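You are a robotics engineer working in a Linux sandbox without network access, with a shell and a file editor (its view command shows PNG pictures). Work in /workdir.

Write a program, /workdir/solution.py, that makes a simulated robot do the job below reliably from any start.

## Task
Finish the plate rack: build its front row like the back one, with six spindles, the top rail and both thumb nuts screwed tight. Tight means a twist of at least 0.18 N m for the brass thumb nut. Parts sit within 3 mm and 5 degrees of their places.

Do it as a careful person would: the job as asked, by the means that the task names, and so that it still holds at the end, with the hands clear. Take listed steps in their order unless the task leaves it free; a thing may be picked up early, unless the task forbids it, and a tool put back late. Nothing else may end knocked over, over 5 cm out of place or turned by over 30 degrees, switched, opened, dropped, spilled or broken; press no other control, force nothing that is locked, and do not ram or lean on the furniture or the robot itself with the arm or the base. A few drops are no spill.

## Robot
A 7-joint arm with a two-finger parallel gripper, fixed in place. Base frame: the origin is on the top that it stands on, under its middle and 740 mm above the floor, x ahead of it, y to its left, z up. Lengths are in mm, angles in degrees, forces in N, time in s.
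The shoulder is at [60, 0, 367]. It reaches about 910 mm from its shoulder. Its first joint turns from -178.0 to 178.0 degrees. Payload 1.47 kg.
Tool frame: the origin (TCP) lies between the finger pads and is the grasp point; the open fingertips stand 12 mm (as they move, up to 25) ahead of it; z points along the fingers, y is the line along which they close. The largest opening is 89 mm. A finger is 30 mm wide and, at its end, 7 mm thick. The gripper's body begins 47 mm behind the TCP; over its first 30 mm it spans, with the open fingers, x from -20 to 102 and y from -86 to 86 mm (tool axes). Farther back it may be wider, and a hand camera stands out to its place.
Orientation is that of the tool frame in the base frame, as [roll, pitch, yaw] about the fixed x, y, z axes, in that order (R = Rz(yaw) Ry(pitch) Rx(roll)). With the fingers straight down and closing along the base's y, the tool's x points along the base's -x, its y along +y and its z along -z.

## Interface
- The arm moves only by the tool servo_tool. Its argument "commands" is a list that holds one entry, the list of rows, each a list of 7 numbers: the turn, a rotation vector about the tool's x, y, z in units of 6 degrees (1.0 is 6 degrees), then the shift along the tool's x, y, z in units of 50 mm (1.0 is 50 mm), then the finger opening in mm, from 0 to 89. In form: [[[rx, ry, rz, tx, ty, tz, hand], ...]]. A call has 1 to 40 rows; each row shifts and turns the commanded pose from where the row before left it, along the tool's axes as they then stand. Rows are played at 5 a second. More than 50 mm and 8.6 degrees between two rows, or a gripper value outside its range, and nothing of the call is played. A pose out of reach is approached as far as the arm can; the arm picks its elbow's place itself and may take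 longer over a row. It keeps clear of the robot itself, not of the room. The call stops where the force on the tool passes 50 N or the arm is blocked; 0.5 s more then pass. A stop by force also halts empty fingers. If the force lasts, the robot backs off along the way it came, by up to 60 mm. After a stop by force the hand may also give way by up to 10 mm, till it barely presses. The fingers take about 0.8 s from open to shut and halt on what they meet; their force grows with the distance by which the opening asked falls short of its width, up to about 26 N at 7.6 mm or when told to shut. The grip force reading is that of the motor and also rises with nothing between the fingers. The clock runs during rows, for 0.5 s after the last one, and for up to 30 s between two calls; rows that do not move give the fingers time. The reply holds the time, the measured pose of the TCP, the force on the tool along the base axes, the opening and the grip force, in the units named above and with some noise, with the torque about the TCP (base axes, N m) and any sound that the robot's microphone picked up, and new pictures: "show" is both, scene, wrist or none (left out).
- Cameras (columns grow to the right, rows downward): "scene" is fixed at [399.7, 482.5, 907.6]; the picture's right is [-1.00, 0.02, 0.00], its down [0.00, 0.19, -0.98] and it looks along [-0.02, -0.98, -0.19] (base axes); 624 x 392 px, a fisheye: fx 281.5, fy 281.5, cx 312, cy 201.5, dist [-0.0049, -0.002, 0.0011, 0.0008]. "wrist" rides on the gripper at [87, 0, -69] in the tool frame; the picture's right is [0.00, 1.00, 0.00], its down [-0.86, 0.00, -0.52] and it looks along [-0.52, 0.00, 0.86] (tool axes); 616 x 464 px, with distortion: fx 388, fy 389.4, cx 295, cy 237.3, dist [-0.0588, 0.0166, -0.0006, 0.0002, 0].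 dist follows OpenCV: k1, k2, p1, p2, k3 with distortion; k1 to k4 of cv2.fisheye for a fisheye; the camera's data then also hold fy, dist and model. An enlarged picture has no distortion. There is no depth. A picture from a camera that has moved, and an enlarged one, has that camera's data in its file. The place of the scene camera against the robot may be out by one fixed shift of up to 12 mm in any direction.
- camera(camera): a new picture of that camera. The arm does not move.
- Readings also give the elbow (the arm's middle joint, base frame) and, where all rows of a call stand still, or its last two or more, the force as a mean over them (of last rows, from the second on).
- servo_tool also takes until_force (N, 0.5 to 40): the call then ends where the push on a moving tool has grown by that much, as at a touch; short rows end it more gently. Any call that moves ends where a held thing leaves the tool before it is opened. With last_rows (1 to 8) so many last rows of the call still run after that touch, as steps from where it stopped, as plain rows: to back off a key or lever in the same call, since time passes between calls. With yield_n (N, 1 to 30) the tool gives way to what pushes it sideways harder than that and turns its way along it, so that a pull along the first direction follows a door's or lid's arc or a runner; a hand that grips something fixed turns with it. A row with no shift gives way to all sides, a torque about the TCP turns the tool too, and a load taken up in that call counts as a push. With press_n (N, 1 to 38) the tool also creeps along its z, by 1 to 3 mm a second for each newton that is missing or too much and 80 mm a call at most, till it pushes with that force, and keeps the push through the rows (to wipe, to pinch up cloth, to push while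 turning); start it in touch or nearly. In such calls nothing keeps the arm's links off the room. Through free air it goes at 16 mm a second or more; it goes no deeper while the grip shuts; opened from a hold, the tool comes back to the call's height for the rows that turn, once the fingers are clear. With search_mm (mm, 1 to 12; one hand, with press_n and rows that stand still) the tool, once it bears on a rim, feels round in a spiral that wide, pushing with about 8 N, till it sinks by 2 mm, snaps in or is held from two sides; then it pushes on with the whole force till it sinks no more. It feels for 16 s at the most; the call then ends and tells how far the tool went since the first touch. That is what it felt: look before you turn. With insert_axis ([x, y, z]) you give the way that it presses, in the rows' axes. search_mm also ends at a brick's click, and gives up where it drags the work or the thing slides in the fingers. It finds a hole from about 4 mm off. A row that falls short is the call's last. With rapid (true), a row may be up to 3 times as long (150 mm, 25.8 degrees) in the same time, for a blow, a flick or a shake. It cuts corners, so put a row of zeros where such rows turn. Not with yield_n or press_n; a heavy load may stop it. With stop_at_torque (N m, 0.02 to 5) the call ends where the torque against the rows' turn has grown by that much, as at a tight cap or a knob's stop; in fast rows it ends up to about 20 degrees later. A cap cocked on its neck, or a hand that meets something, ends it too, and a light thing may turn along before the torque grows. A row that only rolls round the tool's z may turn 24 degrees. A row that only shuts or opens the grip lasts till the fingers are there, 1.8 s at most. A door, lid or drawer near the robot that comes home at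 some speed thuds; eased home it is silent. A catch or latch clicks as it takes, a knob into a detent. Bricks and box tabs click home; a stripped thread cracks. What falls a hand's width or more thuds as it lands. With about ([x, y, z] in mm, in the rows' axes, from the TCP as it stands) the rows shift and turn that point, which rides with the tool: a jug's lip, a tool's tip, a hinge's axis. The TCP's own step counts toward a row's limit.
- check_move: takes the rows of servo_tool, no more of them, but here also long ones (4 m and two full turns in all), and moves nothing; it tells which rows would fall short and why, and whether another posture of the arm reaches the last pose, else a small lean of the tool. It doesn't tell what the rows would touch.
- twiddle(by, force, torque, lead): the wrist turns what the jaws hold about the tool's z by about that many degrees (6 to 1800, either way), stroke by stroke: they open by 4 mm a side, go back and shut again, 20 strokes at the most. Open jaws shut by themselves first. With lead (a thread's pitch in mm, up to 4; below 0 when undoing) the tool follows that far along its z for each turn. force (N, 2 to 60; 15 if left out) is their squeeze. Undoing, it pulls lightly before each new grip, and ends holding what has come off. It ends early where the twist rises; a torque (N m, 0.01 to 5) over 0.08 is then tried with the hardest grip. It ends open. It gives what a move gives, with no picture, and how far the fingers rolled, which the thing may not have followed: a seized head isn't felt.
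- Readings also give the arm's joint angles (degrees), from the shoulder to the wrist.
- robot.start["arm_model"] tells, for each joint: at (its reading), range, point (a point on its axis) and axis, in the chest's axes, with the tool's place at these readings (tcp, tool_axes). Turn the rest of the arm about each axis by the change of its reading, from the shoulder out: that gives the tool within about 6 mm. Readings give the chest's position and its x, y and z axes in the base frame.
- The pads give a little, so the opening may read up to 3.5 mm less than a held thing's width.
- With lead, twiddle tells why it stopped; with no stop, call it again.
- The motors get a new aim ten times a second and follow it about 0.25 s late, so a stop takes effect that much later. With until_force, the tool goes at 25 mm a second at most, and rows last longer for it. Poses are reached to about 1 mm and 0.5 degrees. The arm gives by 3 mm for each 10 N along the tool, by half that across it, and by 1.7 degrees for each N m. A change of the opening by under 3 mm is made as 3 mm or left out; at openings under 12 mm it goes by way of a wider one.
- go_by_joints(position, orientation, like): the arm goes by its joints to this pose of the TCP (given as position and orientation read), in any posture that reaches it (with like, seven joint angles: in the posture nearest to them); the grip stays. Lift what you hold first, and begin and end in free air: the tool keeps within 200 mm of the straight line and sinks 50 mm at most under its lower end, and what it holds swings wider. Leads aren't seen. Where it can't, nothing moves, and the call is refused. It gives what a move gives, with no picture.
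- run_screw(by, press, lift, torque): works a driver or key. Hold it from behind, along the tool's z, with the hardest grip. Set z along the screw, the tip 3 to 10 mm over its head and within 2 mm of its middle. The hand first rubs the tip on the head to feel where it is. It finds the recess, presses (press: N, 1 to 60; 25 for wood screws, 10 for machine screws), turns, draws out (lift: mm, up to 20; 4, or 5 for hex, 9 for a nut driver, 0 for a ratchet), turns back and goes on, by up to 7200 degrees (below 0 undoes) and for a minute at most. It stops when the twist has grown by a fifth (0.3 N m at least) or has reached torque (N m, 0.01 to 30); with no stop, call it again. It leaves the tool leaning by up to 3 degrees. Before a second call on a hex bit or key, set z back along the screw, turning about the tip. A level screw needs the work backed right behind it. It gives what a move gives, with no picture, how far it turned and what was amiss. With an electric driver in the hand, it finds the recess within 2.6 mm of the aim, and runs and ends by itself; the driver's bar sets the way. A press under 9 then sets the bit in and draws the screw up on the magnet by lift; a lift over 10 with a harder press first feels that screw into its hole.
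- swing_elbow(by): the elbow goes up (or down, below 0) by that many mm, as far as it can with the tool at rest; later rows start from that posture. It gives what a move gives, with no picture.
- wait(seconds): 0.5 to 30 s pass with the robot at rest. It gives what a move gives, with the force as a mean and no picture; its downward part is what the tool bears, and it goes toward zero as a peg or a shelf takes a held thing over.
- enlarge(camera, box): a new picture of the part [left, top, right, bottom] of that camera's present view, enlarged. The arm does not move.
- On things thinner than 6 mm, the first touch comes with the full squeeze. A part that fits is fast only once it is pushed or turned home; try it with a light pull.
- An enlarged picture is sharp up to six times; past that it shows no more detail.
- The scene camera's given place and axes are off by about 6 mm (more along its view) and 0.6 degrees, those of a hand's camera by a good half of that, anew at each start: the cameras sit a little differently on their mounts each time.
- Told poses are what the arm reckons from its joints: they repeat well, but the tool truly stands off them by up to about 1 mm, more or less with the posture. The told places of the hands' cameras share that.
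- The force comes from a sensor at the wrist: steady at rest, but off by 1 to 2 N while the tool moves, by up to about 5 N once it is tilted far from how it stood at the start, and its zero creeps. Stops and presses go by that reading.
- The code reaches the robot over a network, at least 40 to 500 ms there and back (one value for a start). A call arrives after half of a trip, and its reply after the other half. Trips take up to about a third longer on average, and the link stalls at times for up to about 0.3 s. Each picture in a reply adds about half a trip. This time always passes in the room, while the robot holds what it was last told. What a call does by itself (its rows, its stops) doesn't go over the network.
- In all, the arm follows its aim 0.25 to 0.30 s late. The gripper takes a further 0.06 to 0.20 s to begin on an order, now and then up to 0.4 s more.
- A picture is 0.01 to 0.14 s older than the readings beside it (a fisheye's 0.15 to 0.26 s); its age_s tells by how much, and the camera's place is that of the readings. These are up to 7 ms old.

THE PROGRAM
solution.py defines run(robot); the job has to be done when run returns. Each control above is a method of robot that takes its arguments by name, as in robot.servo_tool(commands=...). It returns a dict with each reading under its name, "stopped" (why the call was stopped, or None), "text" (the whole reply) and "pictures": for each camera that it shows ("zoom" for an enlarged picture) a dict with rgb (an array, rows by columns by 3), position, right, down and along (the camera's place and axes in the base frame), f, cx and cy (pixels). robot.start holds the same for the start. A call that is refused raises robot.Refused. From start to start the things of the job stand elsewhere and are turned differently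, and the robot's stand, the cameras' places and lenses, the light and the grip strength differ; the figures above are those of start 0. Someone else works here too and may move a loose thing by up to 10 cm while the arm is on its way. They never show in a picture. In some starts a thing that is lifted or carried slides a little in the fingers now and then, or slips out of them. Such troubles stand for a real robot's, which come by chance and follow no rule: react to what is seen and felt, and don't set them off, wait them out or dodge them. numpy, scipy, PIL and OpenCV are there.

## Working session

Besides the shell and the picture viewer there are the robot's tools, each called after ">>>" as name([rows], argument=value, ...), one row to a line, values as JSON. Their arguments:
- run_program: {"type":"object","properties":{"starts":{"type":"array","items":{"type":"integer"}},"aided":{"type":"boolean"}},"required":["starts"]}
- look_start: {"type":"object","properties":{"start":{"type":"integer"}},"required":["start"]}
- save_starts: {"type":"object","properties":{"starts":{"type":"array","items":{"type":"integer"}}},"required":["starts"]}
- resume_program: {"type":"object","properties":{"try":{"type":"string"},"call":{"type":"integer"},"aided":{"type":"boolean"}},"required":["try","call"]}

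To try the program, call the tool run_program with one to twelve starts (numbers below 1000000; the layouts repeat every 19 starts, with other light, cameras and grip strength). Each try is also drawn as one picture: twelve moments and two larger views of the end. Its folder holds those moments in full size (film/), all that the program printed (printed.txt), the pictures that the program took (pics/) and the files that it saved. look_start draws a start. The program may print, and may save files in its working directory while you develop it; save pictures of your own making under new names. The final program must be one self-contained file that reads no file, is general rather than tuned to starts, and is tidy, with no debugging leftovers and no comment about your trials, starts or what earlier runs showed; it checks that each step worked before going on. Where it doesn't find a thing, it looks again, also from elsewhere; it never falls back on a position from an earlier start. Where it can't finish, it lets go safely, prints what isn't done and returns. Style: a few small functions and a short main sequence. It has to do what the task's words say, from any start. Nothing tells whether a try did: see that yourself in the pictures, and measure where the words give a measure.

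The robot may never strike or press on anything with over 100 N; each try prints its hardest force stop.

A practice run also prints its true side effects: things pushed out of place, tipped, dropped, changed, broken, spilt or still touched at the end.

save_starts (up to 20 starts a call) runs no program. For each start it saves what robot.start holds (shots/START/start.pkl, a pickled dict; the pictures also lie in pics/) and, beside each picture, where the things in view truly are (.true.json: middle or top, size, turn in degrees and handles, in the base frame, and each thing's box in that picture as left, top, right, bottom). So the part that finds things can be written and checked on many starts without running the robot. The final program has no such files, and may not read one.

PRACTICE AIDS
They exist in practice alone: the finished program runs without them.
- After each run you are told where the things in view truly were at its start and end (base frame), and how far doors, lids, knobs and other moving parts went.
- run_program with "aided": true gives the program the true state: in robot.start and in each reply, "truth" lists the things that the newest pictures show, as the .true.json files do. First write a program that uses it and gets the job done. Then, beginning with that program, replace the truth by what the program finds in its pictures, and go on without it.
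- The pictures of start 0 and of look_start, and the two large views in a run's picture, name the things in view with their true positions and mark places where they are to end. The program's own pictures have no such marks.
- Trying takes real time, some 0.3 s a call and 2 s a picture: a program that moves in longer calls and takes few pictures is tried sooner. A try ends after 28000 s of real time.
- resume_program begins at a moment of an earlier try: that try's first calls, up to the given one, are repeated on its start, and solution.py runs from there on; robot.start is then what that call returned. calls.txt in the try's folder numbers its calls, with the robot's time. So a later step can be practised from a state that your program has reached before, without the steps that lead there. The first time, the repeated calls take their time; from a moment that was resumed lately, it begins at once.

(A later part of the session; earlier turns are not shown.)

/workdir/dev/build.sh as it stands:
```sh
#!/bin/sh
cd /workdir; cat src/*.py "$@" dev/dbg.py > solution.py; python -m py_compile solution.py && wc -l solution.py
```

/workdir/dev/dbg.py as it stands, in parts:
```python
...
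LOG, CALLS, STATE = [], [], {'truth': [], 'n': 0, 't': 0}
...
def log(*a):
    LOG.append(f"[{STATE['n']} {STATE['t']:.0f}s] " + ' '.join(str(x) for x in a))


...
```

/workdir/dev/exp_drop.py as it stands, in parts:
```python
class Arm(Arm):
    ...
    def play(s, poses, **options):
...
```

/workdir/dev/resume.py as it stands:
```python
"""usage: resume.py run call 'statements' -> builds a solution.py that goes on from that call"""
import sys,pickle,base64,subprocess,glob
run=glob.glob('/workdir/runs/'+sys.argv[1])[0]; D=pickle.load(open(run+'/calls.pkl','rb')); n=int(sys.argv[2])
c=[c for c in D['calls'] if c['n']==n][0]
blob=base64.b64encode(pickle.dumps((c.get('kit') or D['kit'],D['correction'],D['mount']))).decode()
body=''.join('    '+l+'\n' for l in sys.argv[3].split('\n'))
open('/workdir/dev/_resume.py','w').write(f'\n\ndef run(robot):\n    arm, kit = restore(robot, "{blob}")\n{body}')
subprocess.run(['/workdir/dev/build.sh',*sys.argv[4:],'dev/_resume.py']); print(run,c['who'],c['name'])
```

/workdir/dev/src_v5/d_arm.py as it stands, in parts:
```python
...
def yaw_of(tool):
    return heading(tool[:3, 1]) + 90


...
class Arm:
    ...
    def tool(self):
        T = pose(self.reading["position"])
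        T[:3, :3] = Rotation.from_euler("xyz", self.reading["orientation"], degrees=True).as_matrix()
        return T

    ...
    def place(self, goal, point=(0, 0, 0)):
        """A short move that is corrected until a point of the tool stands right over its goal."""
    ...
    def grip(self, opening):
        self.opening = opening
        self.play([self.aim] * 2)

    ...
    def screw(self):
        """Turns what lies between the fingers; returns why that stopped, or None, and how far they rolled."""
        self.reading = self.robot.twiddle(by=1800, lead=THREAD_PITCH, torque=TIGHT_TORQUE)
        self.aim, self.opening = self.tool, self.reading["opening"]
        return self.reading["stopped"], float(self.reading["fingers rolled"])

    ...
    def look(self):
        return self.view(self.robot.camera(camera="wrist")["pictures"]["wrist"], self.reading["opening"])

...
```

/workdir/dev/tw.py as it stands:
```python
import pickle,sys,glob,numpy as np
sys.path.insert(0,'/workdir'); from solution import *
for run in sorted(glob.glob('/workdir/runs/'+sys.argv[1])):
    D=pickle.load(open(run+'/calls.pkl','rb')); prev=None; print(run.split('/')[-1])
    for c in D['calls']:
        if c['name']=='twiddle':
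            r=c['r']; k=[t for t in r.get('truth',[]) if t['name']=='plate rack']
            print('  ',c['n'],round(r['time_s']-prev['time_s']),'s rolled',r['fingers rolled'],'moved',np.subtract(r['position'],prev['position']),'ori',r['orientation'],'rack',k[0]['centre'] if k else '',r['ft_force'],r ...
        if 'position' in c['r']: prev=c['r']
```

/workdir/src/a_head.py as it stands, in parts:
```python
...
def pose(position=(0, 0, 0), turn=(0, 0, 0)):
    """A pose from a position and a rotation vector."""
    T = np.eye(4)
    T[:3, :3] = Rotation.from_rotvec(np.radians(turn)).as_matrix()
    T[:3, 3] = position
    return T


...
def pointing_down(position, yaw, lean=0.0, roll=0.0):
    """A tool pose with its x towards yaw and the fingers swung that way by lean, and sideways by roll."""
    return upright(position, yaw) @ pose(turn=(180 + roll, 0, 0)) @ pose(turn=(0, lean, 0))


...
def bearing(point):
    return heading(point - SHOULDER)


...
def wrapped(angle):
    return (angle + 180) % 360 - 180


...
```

```bash
cd /workdir && cat > dev/exp_torque.py <<'E'


def nut_yaw(arm):
    t = min((t for t in STATE['truth'] if 'thumb' in t['name']), key=lambda t: np.linalg.norm(t['centre'] - arm.tool[:3, 3]))
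    return t['yaw'], t['centre'][2]


def torque_trial(arm, torques):
    arm.look()
    start = arm.tool
    for torque in torques:
        globals()['TIGHT_TORQUE'] = torque
        for _ in range(4):
            z = arm.tool[2, 3]
            T = pointing_down((*start[:2, 3], z), bearing(start[:3, 3]))
            arm.place(T)
            before = nut_yaw(arm)
            stopped, rolled = arm.screw()
            log('T', torque, stopped, rolled, arm.reading['strokes'], before, nut_yaw(arm))
            if stopped: break
        arm.place(pointing_down((*start[:2, 3], arm.tool[2, 3]), bearing(start[:3, 3])))
        zero = arm.robot.wait(seconds=1)['ft_torque'][2]
        arm.grip(0); out = []; y0 = nut_yaw(arm)[0]
        for _ in range(9):
            arm.play([arm.aim @ pose(turn=(0, 0, 0.8))] + [arm.aim @ pose(turn=(0, 0, 0.8))] * 2)
            out.append((round(arm.reading['ft_torque'][2] - zero, 2), round(wrapped(nut_yaw(arm)[0] - y0))))
            if abs(out[-1][1]) >= 2: break
        log('PROBE', out)
        arm.grip(34)
E
python dev/resume.py '035_start130' 369 'torque_trial(arm, (0.2, 0.23, 0.27))' dev/exp_torque.py
```

```text
1686 solution.py
/workdir/runs/035_start130 ['screw', 'screw_down', 'persist'] twiddle
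```

>>> resume_program(try="035_start130", call=369, aided=true)

```text
start 130: the program ran to its end; ended at 1324 s after 68 calls; force stops 0; side effects: none; picture: runs/036_start130/film.png
truly, at the start (base frame, mm): plate rack middle [550.0, 68.0, 111.0], turned -135.0 degrees; maple spindle middle [665.0, 292.0, 100.0], turned -135.0 degrees; maple spindle middle [714.0, 243.0, 100.0], turned -135.0 degrees; maple spindle middle [764.0, 194.0, 100.0], turned -135.0 degrees; maple spindle middle [328.0, -50.0, 100.0], turned -135.0 degrees; maple spindle middle [378.0, -99.0, 100.0], turned -135.0 degrees; maple spindle middle [427.0, -148.0, 100.0], turned -135.0 degrees; walnut top rail middle [439.0, 177.0, 33.0], turned -135.0 degrees; brass thumb nut middle [611.0, 345.0, 22.0], turned -135.0 degrees; brass thumb nut middle [274.0, 3.0, 22.0], turned -135.0 degrees
truly, at the end (base frame, mm): plate rack middle [543.0, 67.0, 111.0], turned -135.0 degrees; maple spindle middle [545.0, 154.0, 104.0], turned -165.0 degrees; maple spindle middle [516.0, 124.0, 104.0], turned -164.0 degrees; maple spindle middle [575.0, 184.0, 104.0], turned -150.0 degrees; maple spindle middle [457.0, 65.0, 104.0], turned -121.0 degrees; maple spindle middle [486.0, 95.0, 104.0], turned -121.0 degrees; maple spindle middle [427.0, 35.0, 104.0], turned -104.0 degrees; walnut top rail middle [501.0, 110.0, 183.0], turned -135.0 degrees; brass thumb nut middle [605.0, 214.0, 200.0], turned -160.0 degrees; brass thumb nut middle [397.0, 5.0, 200.0], turned -125.0 degrees; plate rack kit board middle [525.0, 93.0, 19.0], turned -135.0 degrees
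end 66 1323.9
```

```bash
cd /workdir && grep -E "\] (T|PROBE|EXC)" -A0 runs/036_*/log.txt | cut -c1-220
```

```text
[3 852s] T 0.2 the twist at the wrist rose to the torque asked for 154.0 3 (69.0, 200.0) (-99.0, 200.0)
[19 876s] PROBE [(-0.01, 0), (0.08, 0), (0.07, 0), (-0.06, 0), (0.03, 0), (-0.06, 0), (-0.04, 0), (0.0, 0), (-0.09, 0)]
--
[23 964s] T 0.23 the twist at the wrist rose to the torque asked for 689.0 10 (-99.0, 200.0) (-103.0, 200.0)
[39 986s] PROBE [(0.02, 0), (0.04, 0), (0.08, 0), (-0.01, 0), (0.01, 0), (0.01, 0), (0.05, 0), (0.04, 0), (-0.11, 0)]
--
[46 1060s] T 0.27 None 507.0 8 (-103.0, 200.0) (-113.0, 200.0)
--
[48 1150s] T 0.27 None 752.0 11 (-113.0, 200.0) (-119.0, 200.0)
--
[50 1224s] T 0.27 None 920.0 8 (-119.0, 200.0) (-123.0, 200.0)
--
[53 1306s] T 0.27 None 729.0 9 (-123.0, 200.0) (-125.0, 200.0)
[65 1323s] PROBE [(-0.11, 0), (0.07, 0), (-0.04, 0), (0.1, 0), (0.13, 0), (0.1, 0), (0.13, 0), (0.07, 0), (0.22, 0)]
```

```bash
cd /workdir && cat > dev/exp_torque.py <<'E'


def nut_yaw(arm):
    t = min((t for t in STATE['truth'] if 'thumb' in t['name']), key=lambda t: np.linalg.norm(t['centre'] - arm.tool[:3, 3]))
    return t['yaw']


def mean_twist(arm):
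    v = [arm.robot.wait(seconds=0.5)['ft_torque'][2] for _ in range(8)]
    return np.mean(v), np.std(v)


def curve(arm, start, steps, limit):
    arm.place(pointing_down((*start[:2, 3], arm.tool[2, 3]), bearing(start[:3, 3]) + 30))
    zero = mean_twist(arm); arm.grip(0); out = []; y0 = nut_yaw(arm); t0 = yaw_of(arm.tool)
    for _ in range(steps):
        arm.play([arm.aim @ pose(turn=(0, 0, 1.5)), arm.aim @ pose(turn=(0, 0, 3))])
        m, s = mean_twist(arm)
        out.append(f"{wrapped(t0 - yaw_of(arm.tool)):.0f}:{wrapped(y0 - nut_yaw(arm)):.0f}:{m - zero[0]:.2f}~{s:.2f}")
        if wrapped(y0 - nut_yaw(arm)) >= limit: break
    log('CURVE', np.round(zero, 3).tolist(), *out)
    arm.grip(34)


def torque_trial(arm, torques):
    arm.look()
    start = arm.tool
    for torque, steps, limit in torques:
        globals()['TIGHT_TORQUE'] = torque
        for _ in range(3):
            before = nut_yaw(arm)
            stopped, rolled = arm.screw()
            log('T', torque, stopped, rolled, arm.reading['strokes'], before, nut_yaw(arm))
            if stopped: break
        curve(arm, start, steps, limit)
E
python dev/tw.py 035_start129 | cut -c1-60
```

```text
035_start129
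   291 63 s rolled 1070.0 moved [ 0.3 -0.6 -3.8] ori [179.2,
   292 60 s rolled 900.0 moved [-0.1 -0.3 -3.1] ori [179.0, 
   293 33 s rolled 183.0 moved [ 0.1  0.3 -1. ] ori [-179.7,
   323 62 s rolled 1050.0 moved [-0.1 -0.3 -2.2] ori [179.1,
   324 60 s rolled 910.0 moved [ 0.4  0.4 -4.2] ori [179.4, 
   325 33 s rolled 207.0 moved [-0.6 -0.5 -1.7] ori [-179.7,
```

```bash
cd /workdir; ls; ls src dev; wc -l src/*.py; cat dev/build.sh; cat src/a_head.py src/d_arm.py
```

```text
__pycache__
dev
pics
runs
shots
solution.py
src
start0
dev:
_resume.py
aided.py
base.py
build.sh
c_old.py
calls.py
cam.py
data.py
dbg.py
ends.py
exp_drop.py
exp_held.py
exp_probe.py
exp_reach.py
exp_ring.py
exp_slid.py
exp_torque.py
finder.py
lg.sh
mont.py
moved.py
old.py
resume.py
show.py
src_v1
src_v2
src_v3
src_v4
src_v5
t1.py
t10.py
t11.py
t12.py
t13.py
t14.py
t15.py
t16.py
t17.py
t18.py
t19.py
t2.py
t20.py
t21.py
t22.py
t23.py
t3.py
t30.py
t31.py
t32.py
t33.py
t34.py
t35.py
t36.py
t37.py
t38.py
t4.py
t40.py
t41.py
t42.py
t43.py
t44.py
t45.py
t46.py
t47.py
t48.py
t49.py
t5.py
t50.py
t51.py
t52.py
t53.py
t54.py
t6.py
t7.py
t8.py
t9.py
top.pkl
tw.py
vis.py

src:
a_head.py
b_vision.py
c_parts.py
d_arm.py
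e_plan.py
f_steps.py
g_handling.py
h_recovery.py
i_job.py
  129 src/a_head.py
  282 src/b_vision.py
  286 src/c_parts.py
  144 src/d_arm.py
  267 src/e_plan.py
   90 src/f_steps.py
  187 src/g_handling.py
   83 src/h_recovery.py
   80 src/i_job.py
 1548 total
#!/bin/sh
cd /workdir; cat src/*.py "$@" dev/dbg.py > solution.py; python -m py_compile solution.py && wc -l solution.py
"""Finish the plate rack: six spindles, the top rail and two thumb nuts.

Everything is found with the hand camera. The rack's holes and dowel ends locate the rack and
calibrate that camera. Each part is measured just before it is taken and again in the fingers
just before it is fitted. Poses are 4 x 4 matrices in the base frame; mm and degrees throughout.
"""
from itertools import combinations, product

import cv2
import numpy as np
from scipy import ndimage
from scipy.optimize import least_squares
from scipy.spatial import cKDTree
from scipy.spatial.transform import Rotation

# The kit. The rack's frame has x along the rows, y towards the finished row, z up from the mat.
ROW = np.arange(-105.0, 106.0, 42.0)
FRONT, BACK, POST = -60.0, 60.0, 147.0
BASE_TOP, HOLE_FLOOR, RAIL_TOP, STUD_TIP = 22.0, 4.0, 178.0, 191.0
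HOLES = np.array([[x, FRONT, BASE_TOP - 0.5] for x in ROW])
DOWELS = np.array([[x, BACK, RAIL_TOP] for x in ROW])
SPINDLE_LENGTH, RAIL_HEIGHT, NUT_HEIGHT = 172.0, 18.0, 16.0
TABLE, HOLDER_TOP, RAIL_REST = -14.0, 24.0, 10.0
NUT_LEAD_IN, THREAD_PITCH, TIGHT_TORQUE = 7.0, 1.0, 0.27
ATTEMPTS = 6
CLEAR = 245.0  # height of the TCP at which the empty hand passes over the whole kit

# The robot.
SHOULDER = np.array([60.0, 0.0, 367.0])
UPPER_ARM, FOREARM, FOREARM_KINK, WRIST_OFFSET, HAND_LENGTH = 297.7, 351.2, 12.75, 76.0, 247.0
PLINTH = (0.0, 47.0, 0.0), (260.0, 315.0, 100.0)
FINGERTIP = 25.2
CAMERA_TILT = 31.0
UP = np.array([0.0, 0.0, 1.0])


class Trouble(Exception):
    """A step did not work as it should."""


# ---------------------------------------------------------------- geometry

def pose(position=(0, 0, 0), turn=(0, 0, 0)):
    """A pose from a position and a rotation vector."""
    T = np.eye(4)
    T[:3, :3] = Rotation.from_rotvec(np.radians(turn)).as_matrix()
    T[:3, 3] = position
    return T


def upright(position, yaw):
    return pose(position, (0, 0, yaw))


def pointing_down(position, yaw, lean=0.0, roll=0.0):
    """A tool pose with its x towards yaw and the fingers swung that way by lean, and sideways by roll."""
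    return upright(position, yaw) @ pose(turn=(180 + roll, 0, 0)) @ pose(turn=(0, lean, 0))


def along(point, direction):
    """A pose at a point with its z along a direction and its y level."""
    return upright(point, heading(direction)) @ pose(turn=(0, 90 - elevation(direction), 0))


def raised(T, height):
    return pose(UP * height) @ T


def backed(T, distance):
    return T @ pose((0, 0, -distance))


def inverse(T):
    return np.linalg.inv(T)


def apply(T, points):
    return np.asarray(points, float) @ T[:3, :3].T + T[:3, 3]


def turn_of(T):
    return np.degrees(Rotation.from_matrix(T[:3, :3]).as_rotvec())


def heading(vector):
    return np.degrees(np.arctan2(vector[..., 1], vector[..., 0]))


def elevation(vector):
    return np.degrees(np.arctan2(vector[2], np.hypot(*vector[:2])))


def bearing(point):
    return heading(point - SHOULDER)


def radius(point):
    return np.hypot(*(point - SHOULDER)[:2])


def polar(distance, angle, z):
    return apply(upright((*SHOULDER[:2], z), angle), (distance, 0, 0))


def wrapped(angle):
    return (angle + 180) % 360 - 180


def unit(vector):
    return vector / np.maximum(np.linalg.norm(vector, axis=-1, keepdims=True), 1e-9)


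def dot(a, b):
    return np.sum(a * b, -1, keepdims=True)


def angle_about(axis, a, b):
    return np.degrees(np.arctan2(dot(np.cross(a, b), axis), dot(a, b)))[..., 0]


def distance(a, b):
    return np.linalg.norm((a - b)[:3, 3])


def in_world(poses, points):
    """Points of a body at each of a stack of its poses."""
    return points @ np.swapaxes(poses[..., :3, :3], -1, -2) + poses[..., None, :3, 3]


# ---------------------------------------------------------------- the arm

def yaw_of(tool):
    return heading(tool[:3, 1]) + 90


def twist_of(tool, near=0.0):
    """Roughly the angle of the arm's last joint at a pose."""
    return near + wrapped(bearing(tool[:3, 3]) - yaw_of(tool) - near)


def route(a, b, step, twist=0.0):
    """Poses from a to b that swing round the robot and keep its last joint within range."""
    start, end = (np.array([radius(T[:3, 3]), bearing(T[:3, 3]), T[2, 3], 0.0]) for T in (a, b))
    end[3] = end[1] - start[1] - twist_of(b) + twist_of(a, twist)
    tilt = turn_of(inverse(upright((0, 0, 0), end[3]) @ a) @ b)
    length = np.linalg.norm((end - start) * (1, np.radians(max(start[0], end[0])), 1, 0))
    count = int(max(length / step, (abs(end[3]) + np.linalg.norm(tilt)) / 8)) + 1
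    level = pose(-a[:3, 3]) @ a
    return [upright(polar(*place[:3]), place[3]) @ level @ pose(turn=tilt * share)
            for share in np.arange(1, count + 1) / count for place in [start + share * (end - start)]]


def camera_pose(picture):
    T = pose(picture["position"])
    T[:3, :3] = Rotation.from_matrix(np.column_stack([picture[k] for k in ("right", "down", "along")])).as_matrix()
    return T


class Arm:
    """The robot's controls in terms of poses; aim is the pose that its motors are told to hold.

    Of a part in the fingers, load is the kind, held the pose in the tool's frame and origin where
    it came from; pattern is what a spindle's top last looked like, and slid whether it has moved."""

    def __init__(self, robot):
        self.robot, self.reading = robot, robot.start
        self.aim, self.opening = self.tool, 89.0
        self.mount = inverse(self.tool) @ camera_pose(robot.start["pictures"]["wrist"])
        self.correction = np.eye(4)
        self.load = self.held = self.origin = self.pattern = self.slid = None

    @property
    def tool(self):
        T = pose(self.reading["position"])
        T[:3, :3] = Rotation.from_euler("xyz", self.reading["orientation"], degrees=True).as_matrix()
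        return T

    @property
    def part(self):
        return self.tool @ self.held

    def bringing(self, part):
        """The tool pose that brings the held part to a pose."""
        return part @ inverse(self.held)

    def rows(self, poses):
        steps = [inverse(a) @ b for a, b in zip([self.aim, *poses], poses)]
        return [[float(x) for x in (*turn_of(s) / 6, *s[:3, 3] / 50, self.opening)] for s in steps]

    def path(self, goals, step):
        poses = route(self.aim, goals[0], step, self.reading["joint angles"][6])
        return poses + [T for a, b in zip(goals, goals[1:]) for T in route(a, b, step)]

    def can_reach(self, goals):
        poses = self.path(goals, 45)
        sparse = poses[::-(len(poses) // 40 + 1)][::-1]
        return "would fall short" not in self.robot.check_move(commands=[self.rows(sparse)])

    def play(self, poses, **options):
        """Runs through the poses; returns why the robot stopped early, or None."""
        for first in range(0, len(poses), 40):
            batch = poses[first:first + 40]
            self.reading = self.robot.servo_tool(commands=[self.rows(batch)], **options)
            stopped = self.reading["stopped"] or next((k for k in self.reading if "out of reach" in k), None)
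            self.aim = self.tool if stopped else batch[-1]
            if "left the tool" in (stopped or "") or (self.opening == 0 and self.reading["opening"] < 5):
                self.load = None
                raise Trouble("the fingers are empty")
            if stopped:
                return stopped
        return None

    def move(self, *goals, step=40):
        """A move through free air, which ends at rest."""
        stopped = self.play(self.path(goals, step) + [goals[-1]] * 2)
        if stopped:
            raise Trouble(f"the arm was stopped: {stopped}")
        error = inverse(self.aim) @ self.tool
        if np.linalg.norm(error[:3, 3]) > 1.8 or np.linalg.norm(turn_of(error)) > 0.8:
            self.aim = self.tool

    def place(self, goal, point=(0, 0, 0)):
        """A short move that is corrected until a point of the tool stands right over its goal."""
        self.move(goal, step=15)
        for _ in range(4):
            error = apply(goal, point) - apply(self.tool, point)
            if np.hypot(*error[:2]) < 0.4:
                break
            self.move(pose(error) @ self.aim)

    def lift(self, z):
        """Takes the held part straight to a height."""
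        self.move(raised(self.aim, z - (self.aim @ self.held)[2, 3]), step=12)

    def feel_down(self, depth, force, step):
        """Goes straight down until it meets something; tells whether it did."""
        return bool(self.play(self.path([raised(self.aim, -depth)], step), until_force=force))

    def grip(self, opening):
        self.opening = opening
        self.play([self.aim] * 2)

    def release(self):
        self.load = None
        self.grip(min(self.reading["opening"] + 14, 89))

    def screw(self):
        """Turns what lies between the fingers; returns why that stopped, or None, and how far they rolled."""
        self.reading = self.robot.twiddle(by=1800, lead=THREAD_PITCH, torque=TIGHT_TORQUE)
        self.aim, self.opening = self.tool, self.reading["opening"]
        return self.reading["stopped"], float(self.reading["fingers rolled"])

    def level_elbow(self):
        if abs(self.reading["joint angles"][2]) > 20:
            self.reading = self.robot.swing_elbow(by=300)

    def view(self, picture, opening=np.inf):
        told = camera_pose(picture)
        told[:3, 3] = (self.tool @ self.mount)[:3, 3]
        return View(picture, told, self.correction, opening)

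    def look(self):
        return self.view(self.robot.camera(camera="wrist")["pictures"]["wrist"], self.reading["opening"])

    def zoom(self, point, size):
        """An enlarged picture, size mm wide, of a point that is in view."""
        lens = View(self.robot.start["pictures"]["wrist"], self.tool @ self.mount, self.correction)
        half = np.array([0.5, 0.375]) * np.clip(size * lens.scale(point), 104, 500)
        middle = np.clip(lens.project(point), half, lens.light.shape[::-1] - half)
        box = [int(x) for x in (*middle - half, *middle + half)]
        return self.view(self.robot.enlarge(camera="wrist", box=box)["pictures"]["zoom"])
```

```bash
cd /workdir; cat src/e_plan.py src/f_steps.py
```

```text
# ---------------------------------------------------------------- what is in the way

def box(frame, size):
    """The middle and the half size of a box that stands on a frame."""
    return frame @ pose(UP * size[2] / 2), np.array(size) / 2


class Kit:
    """What is known of the kit. Fitted parts are in the rack's frame, all else in the base frame.

    loose parts are ready to be taken, fallen ones are not, and suspect is where one may have gone."""

    def __init__(self, rack):
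        self.rack, self.board, self.suspect = rack, rack, rack
        self.holders, self.loose, self.fallen = [], [], []
        self.retries, self.wound = 0, {}
        self.fitted = [(Spindle, pose((x, BACK, HOLE_FLOOR))) for x in ROW]
        self.fitted += [(Rail, pose((0, BACK, RAIL_TOP - RAIL_HEIGHT)))]
        self.fitted += [(Nut, pose((x, BACK, RAIL_TOP))) for x in (-POST, POST)]

    def parts(self, kind):
        return [T for k, T in self.loose if k is kind]

    def known(self, kind):
        return self.parts(kind) + [self.rack @ T for k, T in self.fitted if k is kind]

    def forget(self, part):
        self.loose = [(kind, T) for kind, T in self.loose if T is not part]

    def boxes(self):
        rack = [((0, 0, 0), (340, 170, BASE_TOP))]
        rack += [((x, y, 0), size) for x in (-POST, POST) for y in (FRONT, BACK)
                 for size in ((22, 22, RAIL_TOP - RAIL_HEIGHT), (6, 6, STUD_TIP))]
        board = [((0, 0, TABLE - 99), (3000, 3000, 99)), ((0, -35, TABLE), (600, 320, -TABLE))]
        board += [((x, -35, 0), (8, 320, 12)) for x in (-297, 297)]
        board += [((x, -155, 0), (10, 48, RAIL_REST)) for x in (-84, 84)]
        return ([box(self.rack @ pose(place), size) for place, size in rack]
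                + [box(self.board @ pose(place), size) for place, size in board]
                + [box(self.rack @ T, kind.size) for kind, T in self.fitted]
                + [box(T, kind.size) for kind, T in self.loose + self.fallen + [(Holder, T) for T in self.holders]])


def hand_balls(opening):
    """The hand as balls: x, y, z, radius, and the room that each should have."""
    fingers = [(x * (16 - r), side * (opening / 2 + r), z, r, 3) for side in (-1, 1) for x in (-1, -0.3, 0.3, 1)
               for z, r in ((21.7, 3.5), (14, 3.5), (2, 6.5), (-10, 6.5), (-22, 6.5))]
    body = ([(0, side * (opening / 2 + y), z, 14) for side in (-1, 1) for y in (12, 37) for z in (-50, -68, -85)]
            + [(0, y, z, 32) for y in (-22, 22) for z in (-77, -100, -130)]
            + [(x, 0, z, 21) for x in (50, 87) for z in (-78, -92)]
            + [(-42, 0, z, 18) for z in (-95, -120)] + [(0, 0, z, 48) for z in (-170, -210, -247)])
    return np.array(fingers + [(*ball, 20) for ball in body])


def crowding(centres, radii, room, boxes):
    """A cost for each set of balls: 0 with room to spare, 10 where one touches a box."""
    worst = 0.0
    for middle, half in boxes:
        outside = np.maximum(abs((centres - middle[:3, 3]) @ middle[:3, :3]) - half, 0)
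        gaps = np.sqrt(dot(outside, outside))[..., 0] - radii
        worst = np.maximum(worst, np.max(1 - gaps / room, -1))
    return 10 * worst ** 4


# ---------------------------------------------------------------- choosing poses

def posture(tools):
    """The wrist, the elbow and the last three joint angles at tool poses, with the elbow up."""
    fingers = tools[..., :3, 2]
    hub = tools[..., :3, 3] - HAND_LENGTH * fingers
    forearm = ahead = unit((tools[..., :3, 3] - SHOULDER) * (1, 1, 0))
    for _ in range(4):
        wrist = hub - WRIST_OFFSET * unit(forearm - fingers * dot(forearm, fingers))
        reach = wrist - SHOULDER
        out, span = unit(reach * (1, 1, 0)) * np.sign(dot(reach, ahead)), np.sqrt(dot(reach, reach))
        corner = np.arccos(np.clip((FOREARM ** 2 + span ** 2 - UPPER_ARM ** 2) / (2 * FOREARM * span), -1, 1))
        slope = np.arctan2(reach[..., 2:], dot(reach, out)) - corner
        direct, forearm = (out * np.cos(a) + UP * np.sin(a) for a in (slope, slope - np.radians(FOREARM_KINK)))
    hinge = unit(np.cross(forearm, fingers))
    angles = (angle_about(forearm, np.cross(UP, out), hinge), angle_about(hinge, forearm, fingers),
              angle_about(fingers, hinge, -tools[..., :3, 1]))
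    return wrist, wrist - FOREARM * direct, angles


def stretch(tools):
    """The wrist's distance from the shoulder, and how much of that is towards the TCP."""
    reach = posture(tools)[0] - SHOULDER
    return np.linalg.norm(reach, axis=-1), dot(reach, unit((tools[..., :3, 3] - SHOULDER) * (1, 1, 0)))[..., 0]


def within_reach(tool):
    """The pose, shifted towards the robot or away from it as far as the arm's reach asks."""
    for _ in range(5):
        span, ahead = stretch(tool)
        shift = max(np.clip(span, 200, 630) - span, 40 - ahead)
        tool = pose(shift * unit((tool[:3, 3] - SHOULDER) * (1, 1, 0))) @ tool
    return tool


def strain(tools):
    """A cost that grows near the limits of the arm."""
    (span, ahead), (roll, bend, twist) = stretch(tools), posture(tools)[2]
    limits = [(span - 605) / 25, (230 - span) / 45, (50 - ahead) / 25, (35 - bend) / 18, (bend - 145) / 18,
              (abs(roll) - 110) / 30, (abs(twist) - 110) / 30]
    return np.sum(np.maximum(limits, 0) ** 4, 0) + 0.2 * (twist / 100) ** 2


def awkwardness(tools, kit, opening):
    """The strain, and a cost for an arm that comes near the kit or low down beside the board."""
    wrist, elbow, _ = posture(tools)
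    balls = np.vstack([hand_balls(opening), [(0, 0, 0, 50, 20)] * 8])
    centres = in_world(tools, balls[:, :3])
    centres[..., -8:, :] = np.linspace(wrist, elbow, 8, axis=-2)
    local = apply(inverse(kit.board), centres)
    beyond = np.linalg.norm(np.maximum(abs(local[..., :2] - (0, -35)) - (300, 160), 0), axis=-1) + balls[:, 3] / 2
    exposed = np.max(np.minimum(beyond, 200 - local[..., 2] + balls[:, 3]), -1)
    plinth = crowding(centres, balls[:, 3], 20, [box(pose(PLINTH[0]), PLINTH[1])]) / 5
    return strain(tools) + crowding(centres, *balls[:, 3:].T, kit.boxes()) + plinth + (np.maximum(exposed, 0) / 90) ** 4


def viewpoint(arm, target, away, twist=0.0, slant=0.0):
    """An easy tool pose from which the camera looks down at a point, about slant off the vertical."""
    options = []
    for extra in range(-32, 33, 8):
        tool = pointing_down((0, 0, 0), bearing(target) - twist, CAMERA_TILT + slant + extra)
        camera = tool @ arm.mount
        wanted = pose(target - away * camera[:3, 2] - camera[:3, 3]) @ tool
        tool = within_reach(wanted)
        options.append((strain(tool) + (extra / 24) ** 2 + (distance(tool, wanted) / 60) ** 2, tool))
    return min(options, key=lambda option: option[0])[1]


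def turned(T, turns):
    return np.array([T @ upright((0, 0, 0), turn) for turn in turns])


def overhead(kit, tool):
    """A pose behind the tool, high enough to pass over the kit."""
    return within_reach(backed(tool, min(tool[2, 3] - kit.rack[2, 3] - CLEAR, 0) / tool[2, 2]))


def column(kit, tool, extra=0.0):
    """Poses straight above a tool pose, up to where the hand, and what hangs below it, clears the kit."""
    top = kit.rack[2, 3] + CLEAR + 60 * (1 + tool[2, 2]) + extra
    return [within_reach(raised(tool, height)) for height in np.linspace(0, max(top - tool[2, 3], 0), 5)[1:]]


def passable(arm, kit, goals):
    """Whether the arm can go through these poses without the hand touching the kit."""
    balls = hand_balls(arm.opening)
    centres = in_world(np.array(arm.path(goals, 10)), balls[:, :3])
    return crowding(centres, *balls[:, 3:].T, kit.boxes()).max() < 9 and arm.can_reach(goals)


def choose_grasp(arm, kit, kind, part, goal):
    """The reachable grasp with the most room and a clear sight of the part that suits its goal, or None."""
    arm.opening, grips = kind.opening, np.array(kind.grips)
    grasps = turned(part, kind.symmetry)[:, None] @ grips
    hovers = raised(grasps, kind.hover)
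    later = awkwardness(raised(turned(goal, kind.put_turns)[:, None] @ grips, 20), kit, kind.opening).min(0)
    sight = np.linspace((hovers @ arm.mount)[..., :3, 3], apply(part, UP * kind.size[2]), 16, axis=-2)
    skew = 3 * (1 + grips[:, 2, 2]) + 8 * abs(grips[:, 2, 1]) + (grips[:, 0, 3] / 40) ** 2
    depth = grips[:, 2, 3] + FINGERTIP * grips[:, 2, 2]
    cost = (awkwardness(grasps, kit, kind.opening) + awkwardness(hovers, kit, kind.opening) + later + skew
            + crowding(sight[..., :-2, :], 0, 10, kit.boxes()) / 3 + (depth - depth.min()) / 12 * (kind is Rail)).ravel()
    for k in np.argsort(cost)[:min(120, np.sum(cost < 25))]:
        grasp, hover = grasps.reshape(-1, 4, 4)[k], hovers.reshape(-1, 4, 4)[k]
        if passable(arm, kit, [overhead(kit, hover), hover, grasp]):
            log('option', kind.name, np.sum(cost < cost[k]), round(cost[k], 2), 'r', radius(grasp[:3, 3]).round(), 'lean', np.degrees(np.arcsin(grasp[2, 0])).round(), 'roll', np.degrees(np.arcsin(grasp[2, 1])).round(), 'at', apply(inverse(part), apply(grasp, UP * FINGERTIP)).round(), 'span', stretch(grasp)[0].round(), np.round(posture(grasp)[2]))
            return grasp
    return None


def stand_off(kit, kind, goal):
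    """Where a held part waits while it is measured: above its goal, or aside towards the rack's middle."""
    return goal @ pose(np.multiply(kind.stand_off, (1, np.sign(goal[:3, 1] @ kit.rack[:3, 1]), 1)))


def choose_put(arm, kit, goal):
    """The held part's goal, turned so that the hand has the most room there."""
    kind, goals = arm.load, turned(goal, arm.load.put_turns)
    tools = arm.bringing(np.array([[T, stand_off(kit, kind, T)] for T in goals]))
    swing = abs(posture(tools[:, 0])[2][2] - arm.reading["joint angles"][6])
    return goals[np.argmin(awkwardness(tools, kit, kind.size[1]).sum(1) + swing / 500)]


def spindle_route(arm, kit, end):
    """Tool poses that carry an upright spindle to a pose: round the posts if the way is free, else over them."""
    start, held = arm.aim, arm.held
    (x0, y0, _), (x1, y1, _) = (apply(inverse(kit.rack), (T @ held)[:3, 3]) for T in (start, end))
    balls = np.array([(*apply(held, UP * z), 6, 8) for z in np.linspace(6, SPINDLE_LENGTH - 6, 14)])

    def passing(x, y):
        return pose((apply(kit.rack, (x, y, 0)) - (end @ held)[:3, 3]) * (1, 1, 0)) @ end

    for lane in (0, FRONT - 48):
        goals = [passing(np.clip(x0, -195, 195), lane), passing(x1, lane), end]
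        tools = np.array(arm.path(goals, 8))
        if max(crowding(in_world(tools, balls[:, :3]), 6, 8, kit.boxes()) + awkwardness(tools, kit, 12)) < 6:
            return goals
    rise = [kit.rack[2, 3] + RAIL_TOP + NUT_HEIGHT + 14 - (T @ held)[2, 3] for T in (start, end)]
    log('HIGH ROUTE')
    return [raised(start, rise[0]), within_reach(raised(end, rise[1])), raised(end, rise[1] / 2), end]


def pinches(kind, part):
    """Ways to pinch a fallen part: its frames, the tool's poses, and how slight each hold is."""
    middle, ways = middle_of(kind, part), []
    for end in (1, -1) if kind is Spindle else (1,):
        base = middle if kind is Rail else along(middle[:3, 3], end * middle[:3, 2])
        frames = turned(base @ pose(-UP * kind.size[2] / 2), kind.symmetry)
        for frame, waist, lean, roll in product(frames[abs(frames[:, 2, 1]) < 0.55], kind.waists,
                                                range(-60, 61, 15), (0, -12, 12) if kind is Rail else (0,)):
            roll += elevation(frame[:3, 1])
            tool = pointing_down(apply(frame, waist), heading(frame[:3, 1]) - 90, lean, roll)
            ways += [(frame, tool @ pose((side, 0, depth - FINGERTIP)),
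                      (6 / depth) ** 2 + (side / 14) ** 2 + (roll / 25) ** 2 + (waist[0] / 70) ** 2)
                     for side in (-10, 0, 10) for depth in (3, 4.5, 6, 8, 11, 15)]
    return [np.array(values) for values in zip(*ways)]


def resting_places(kit, kind, part):
    """Poses in which to set a fallen part down, and a cost for each.

    A spindle goes into a free holder and the rail on its supports. A nut goes upright on the mat,
    or, if that is too far to turn it at once, on its edge over the hole of a holder."""
    free = [T for T in kit.holders if all(distance(T, other) > 20 for other in kit.parts(Spindle))]
    if kind is Spindle:
        options = [(T, np.eye(4), 0.0) for T in free]
    elif kind is Rail:
        options = [(kit.board @ pose((0, -155, RAIL_REST + abs(tilt) / 4)), pose(turn=(tilt, 0, 0)), abs(tilt) / 8)
                   for tilt in (0, 15, -15)]
    elif elevation(part[:3, 2]) < -25:
        options = [(raised(T, HOLDER_TOP + 12), pose(turn=(0, tilt, 0)) @ pose(-UP * 10.5), (abs(tilt) - 90) / 8)
                   for T in free for tilt in (90, -90, 100, -100)]
    else:
        mat = [kit.board @ pose((x, -150, 10.5)) for x in (-250, -200, -140, 140, 200, 250)]
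        options = [(raised(T, abs(tilt) / 10), pose(turn=(0, tilt, 0)) @ pose(-UP * 10.5), abs(tilt) / 8)
                   for T in mat if all(distance(T, other) > 40 for other in kit.parts(Nut)) for tilt in (0, 15, -15)]
    return (np.concatenate([turned(T, kind.symmetry) @ tilted for T, tilted, _ in options]),
            np.repeat([cost for *_, cost in options], len(kind.symmetry)))


def transfer(kit, kind, start, end):
    """Tool poses that take a held part up from one pose, turn it in free air and bring it down over another."""
    if kind is Rail:
        return [raised(start, 30), raised(end, 30)]
    return column(kit, start, 0.8 * kind.size[2]) + column(kit, end, 0.8 * kind.size[2])[::-1]


def choose_regrasp(arm, kit, kind, part):
    """For a fallen part: its frame, a grasp on it, and a more upright pose in which that grasp can leave it."""
    (frames, grasps, slight), (rests, rest_costs) = pinches(kind, part), resting_places(kit, kind, part)
    costs, options = slight + awkwardness(grasps, kit, arm.opening), []
    for k in np.argsort(costs)[:min(400, np.sum(costs < 14))]:
        puts = rests @ inverse(frames[k]) @ grasps[k]
        able = np.flatnonzero((puts[:, 2, 2] < 0.05) & (strain(puts) < 10))
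        totals = costs[k] + rest_costs[able] + awkwardness(puts[able], kit, arm.opening)
        options += [(totals[j], k, rests[able[j]], puts[able[j]]) for j in np.argsort(totals)[:3] if totals[j] < 20]
    log('regrasp options', np.sum(costs < 14), len(options))
    for total, k, rest, put in sorted(options, key=lambda option: option[0])[:150]:
        way = [*column(kit, grasps[k])[::-1], grasps[k], *transfer(kit, kind, grasps[k], put), put]
        if passable(arm, kit, way):
            log('regrasp', round(total, 1), round(costs[k], 1), round(slight[k], 1), 'leans', [round(float(np.degrees(np.arctan2(T[2, 0], -T[2, 2])))) for T in (grasps[k], put)], 'tip at', apply(inverse(frames[k]), apply(grasps[k], UP * FINGERTIP)), 'rest', apply(inverse(kit.rack), rest[:3, 3]), round(90 - elevation(rest[:3, 2])), np.round(posture(put)[2]))
            return frames[k], grasps[k], rest
    raise Trouble(f"the fallen {kind.name} is out of reach")


# ---------------------------------------------------------------- looking round

def look_from(arm, tool):
    arm.move(tool)
    arm.level_elbow()
    return arm.look()


def survey(arm, centre, away=380):
    """Three views of the surroundings of a point."""
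    around = upright(centre, bearing(centre))
    return [look_from(arm, viewpoint(arm, apply(around, (x, y, 0)), away)) for x, y in ((-70, 0), (40, -85), (40, 85))]


def scan_for_rack(arm):
    arm.move(within_reach(raised(arm.aim, max(0, 500 - arm.aim[2, 3]))))
    start = np.clip(bearing(arm.aim[:3, 3]), -40, 40)
    for angle in start + np.array([0, -45, 45, -90, 90, 120, -120, 20, -20]):
        target = polar(480, angle, 60)
        for _ in range(3):
            rack, score = spot_rack(look_from(arm, viewpoint(arm, target, 560)))
            if score >= 10:
                return rack
            if score < 5 or not 200 < radius(rack[:3, 3]) < 800:
                break
            target = np.append(rack[:2, 3], 60)
    raise Trouble("the rack was not found")


def locate_rack(arm):
    """Finds the rack, and calibrates the camera on it from five sides."""
    rack, sightings = scan_for_rack(arm), []
    for twist, slant in ((-100, 0), (-90, -20), (0, 0), (90, -20), (100, 0)):
        view = look_from(arm, viewpoint(arm, apply(rack, (0, -15, 100)), 340, twist, slant))
        seen, score = spot_rack(view)
        sightings += [sighting(view, seen)] if score >= 5 else []
    if sum(len(marks) >= 6 for _, marks, _ in sightings) < 3:
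        raise Trouble("the rack was not seen clearly")
    correction, rack, misfit = calibrate(sightings, arm.correction, rack, 30)
    log('calib', [len(s[1]) for s in sightings], round(misfit, 2), correction[:3, 3], turn_of(correction))
    if misfit > 0.6:
        raise Trouble("the views of the rack disagree")
    arm.correction = correction
    return Kit(rack)


def recheck_rack(arm, kit):
    """Measures the rack's place again, in case it has been shifted."""
    arm.opening = 89
    for twist in (0, -60, 60):
        view = look_from(arm, viewpoint(arm, apply(kit.rack, (0, 20, RAIL_TOP)), 300, twist))
        seen, score = spot_rack(view)
        for rack in [kit.rack] + ([seen] if score >= 5 else []):
            if rack[:3, 0] @ kit.rack[:3, 0] < 0:
                rack = rack @ upright((0, 2 * BACK, 0), 180)
            marks = sighting(view, raised(rack, kit.rack[2, 3] - rack[2, 3]))
            log('recheck marks', len(marks[1]))
            if len(marks[1]) >= 5:
                _, rack, misfit = calibrate([marks], arm.correction, kit.rack, 0.001)
                log('recheck', len(marks[1]), round(misfit, 2), (inverse(kit.rack) @ rack)[:3, 3], turn_of(inverse(kit.rack) @ rack))
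                if misfit < 0.8:
                    kit.rack = rack
                    return view
    raise Trouble("the rack was not found again")


def is_empty(views, holder):
    return any(find_disc(view, apply(holder, UP * HOLDER_TOP), 7.0, -1, 3) is not None for view in views)


def take_stock(arm, kit):
    """Finds the holders, the spindles in them, the rail and the nuts."""
    holders, loose, all_views = [], [], []
    for side in (-1, 1):
        middle = kit.rack @ pose((side * 220, -40, 0))
        views = survey(arm, apply(middle, UP * 60))
        found = [T for T in find_level(views, middle, Holder) if np.all(abs(apply(inverse(middle), T[:3, 3])[:2]) < (65, 150))]
        holders += found[:3]
        loose += [(Spindle, T.copy()) for T in found[:3] if not is_empty(views, T)]
        loose += [(Nut, T) for T in find_level(views, middle, Nut)[:1]]
        all_views += views
    loose += [(Rail, T) for T in find_level(all_views, kit.rack @ pose((0, -100, RAIL_REST)), Rail)[:1]]
    log('stock', len(holders), [(k.name[:3], *apply(inverse(kit.rack), T[:3, 3]).round().tolist()) for k, T in loose])
    if len(holders) < 6:
        raise Trouble("the spindles' holders were not found")
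    left, right = np.reshape([T[:3, 3] for T in holders], (2, 3, 3)).mean(1)
    kit.board = upright((*(left + right)[:2] / 2, kit.rack[2, 3]), heading(right - left)) @ pose((0, 5, 0))
    kit.holders, kit.loose = holders, loose
```

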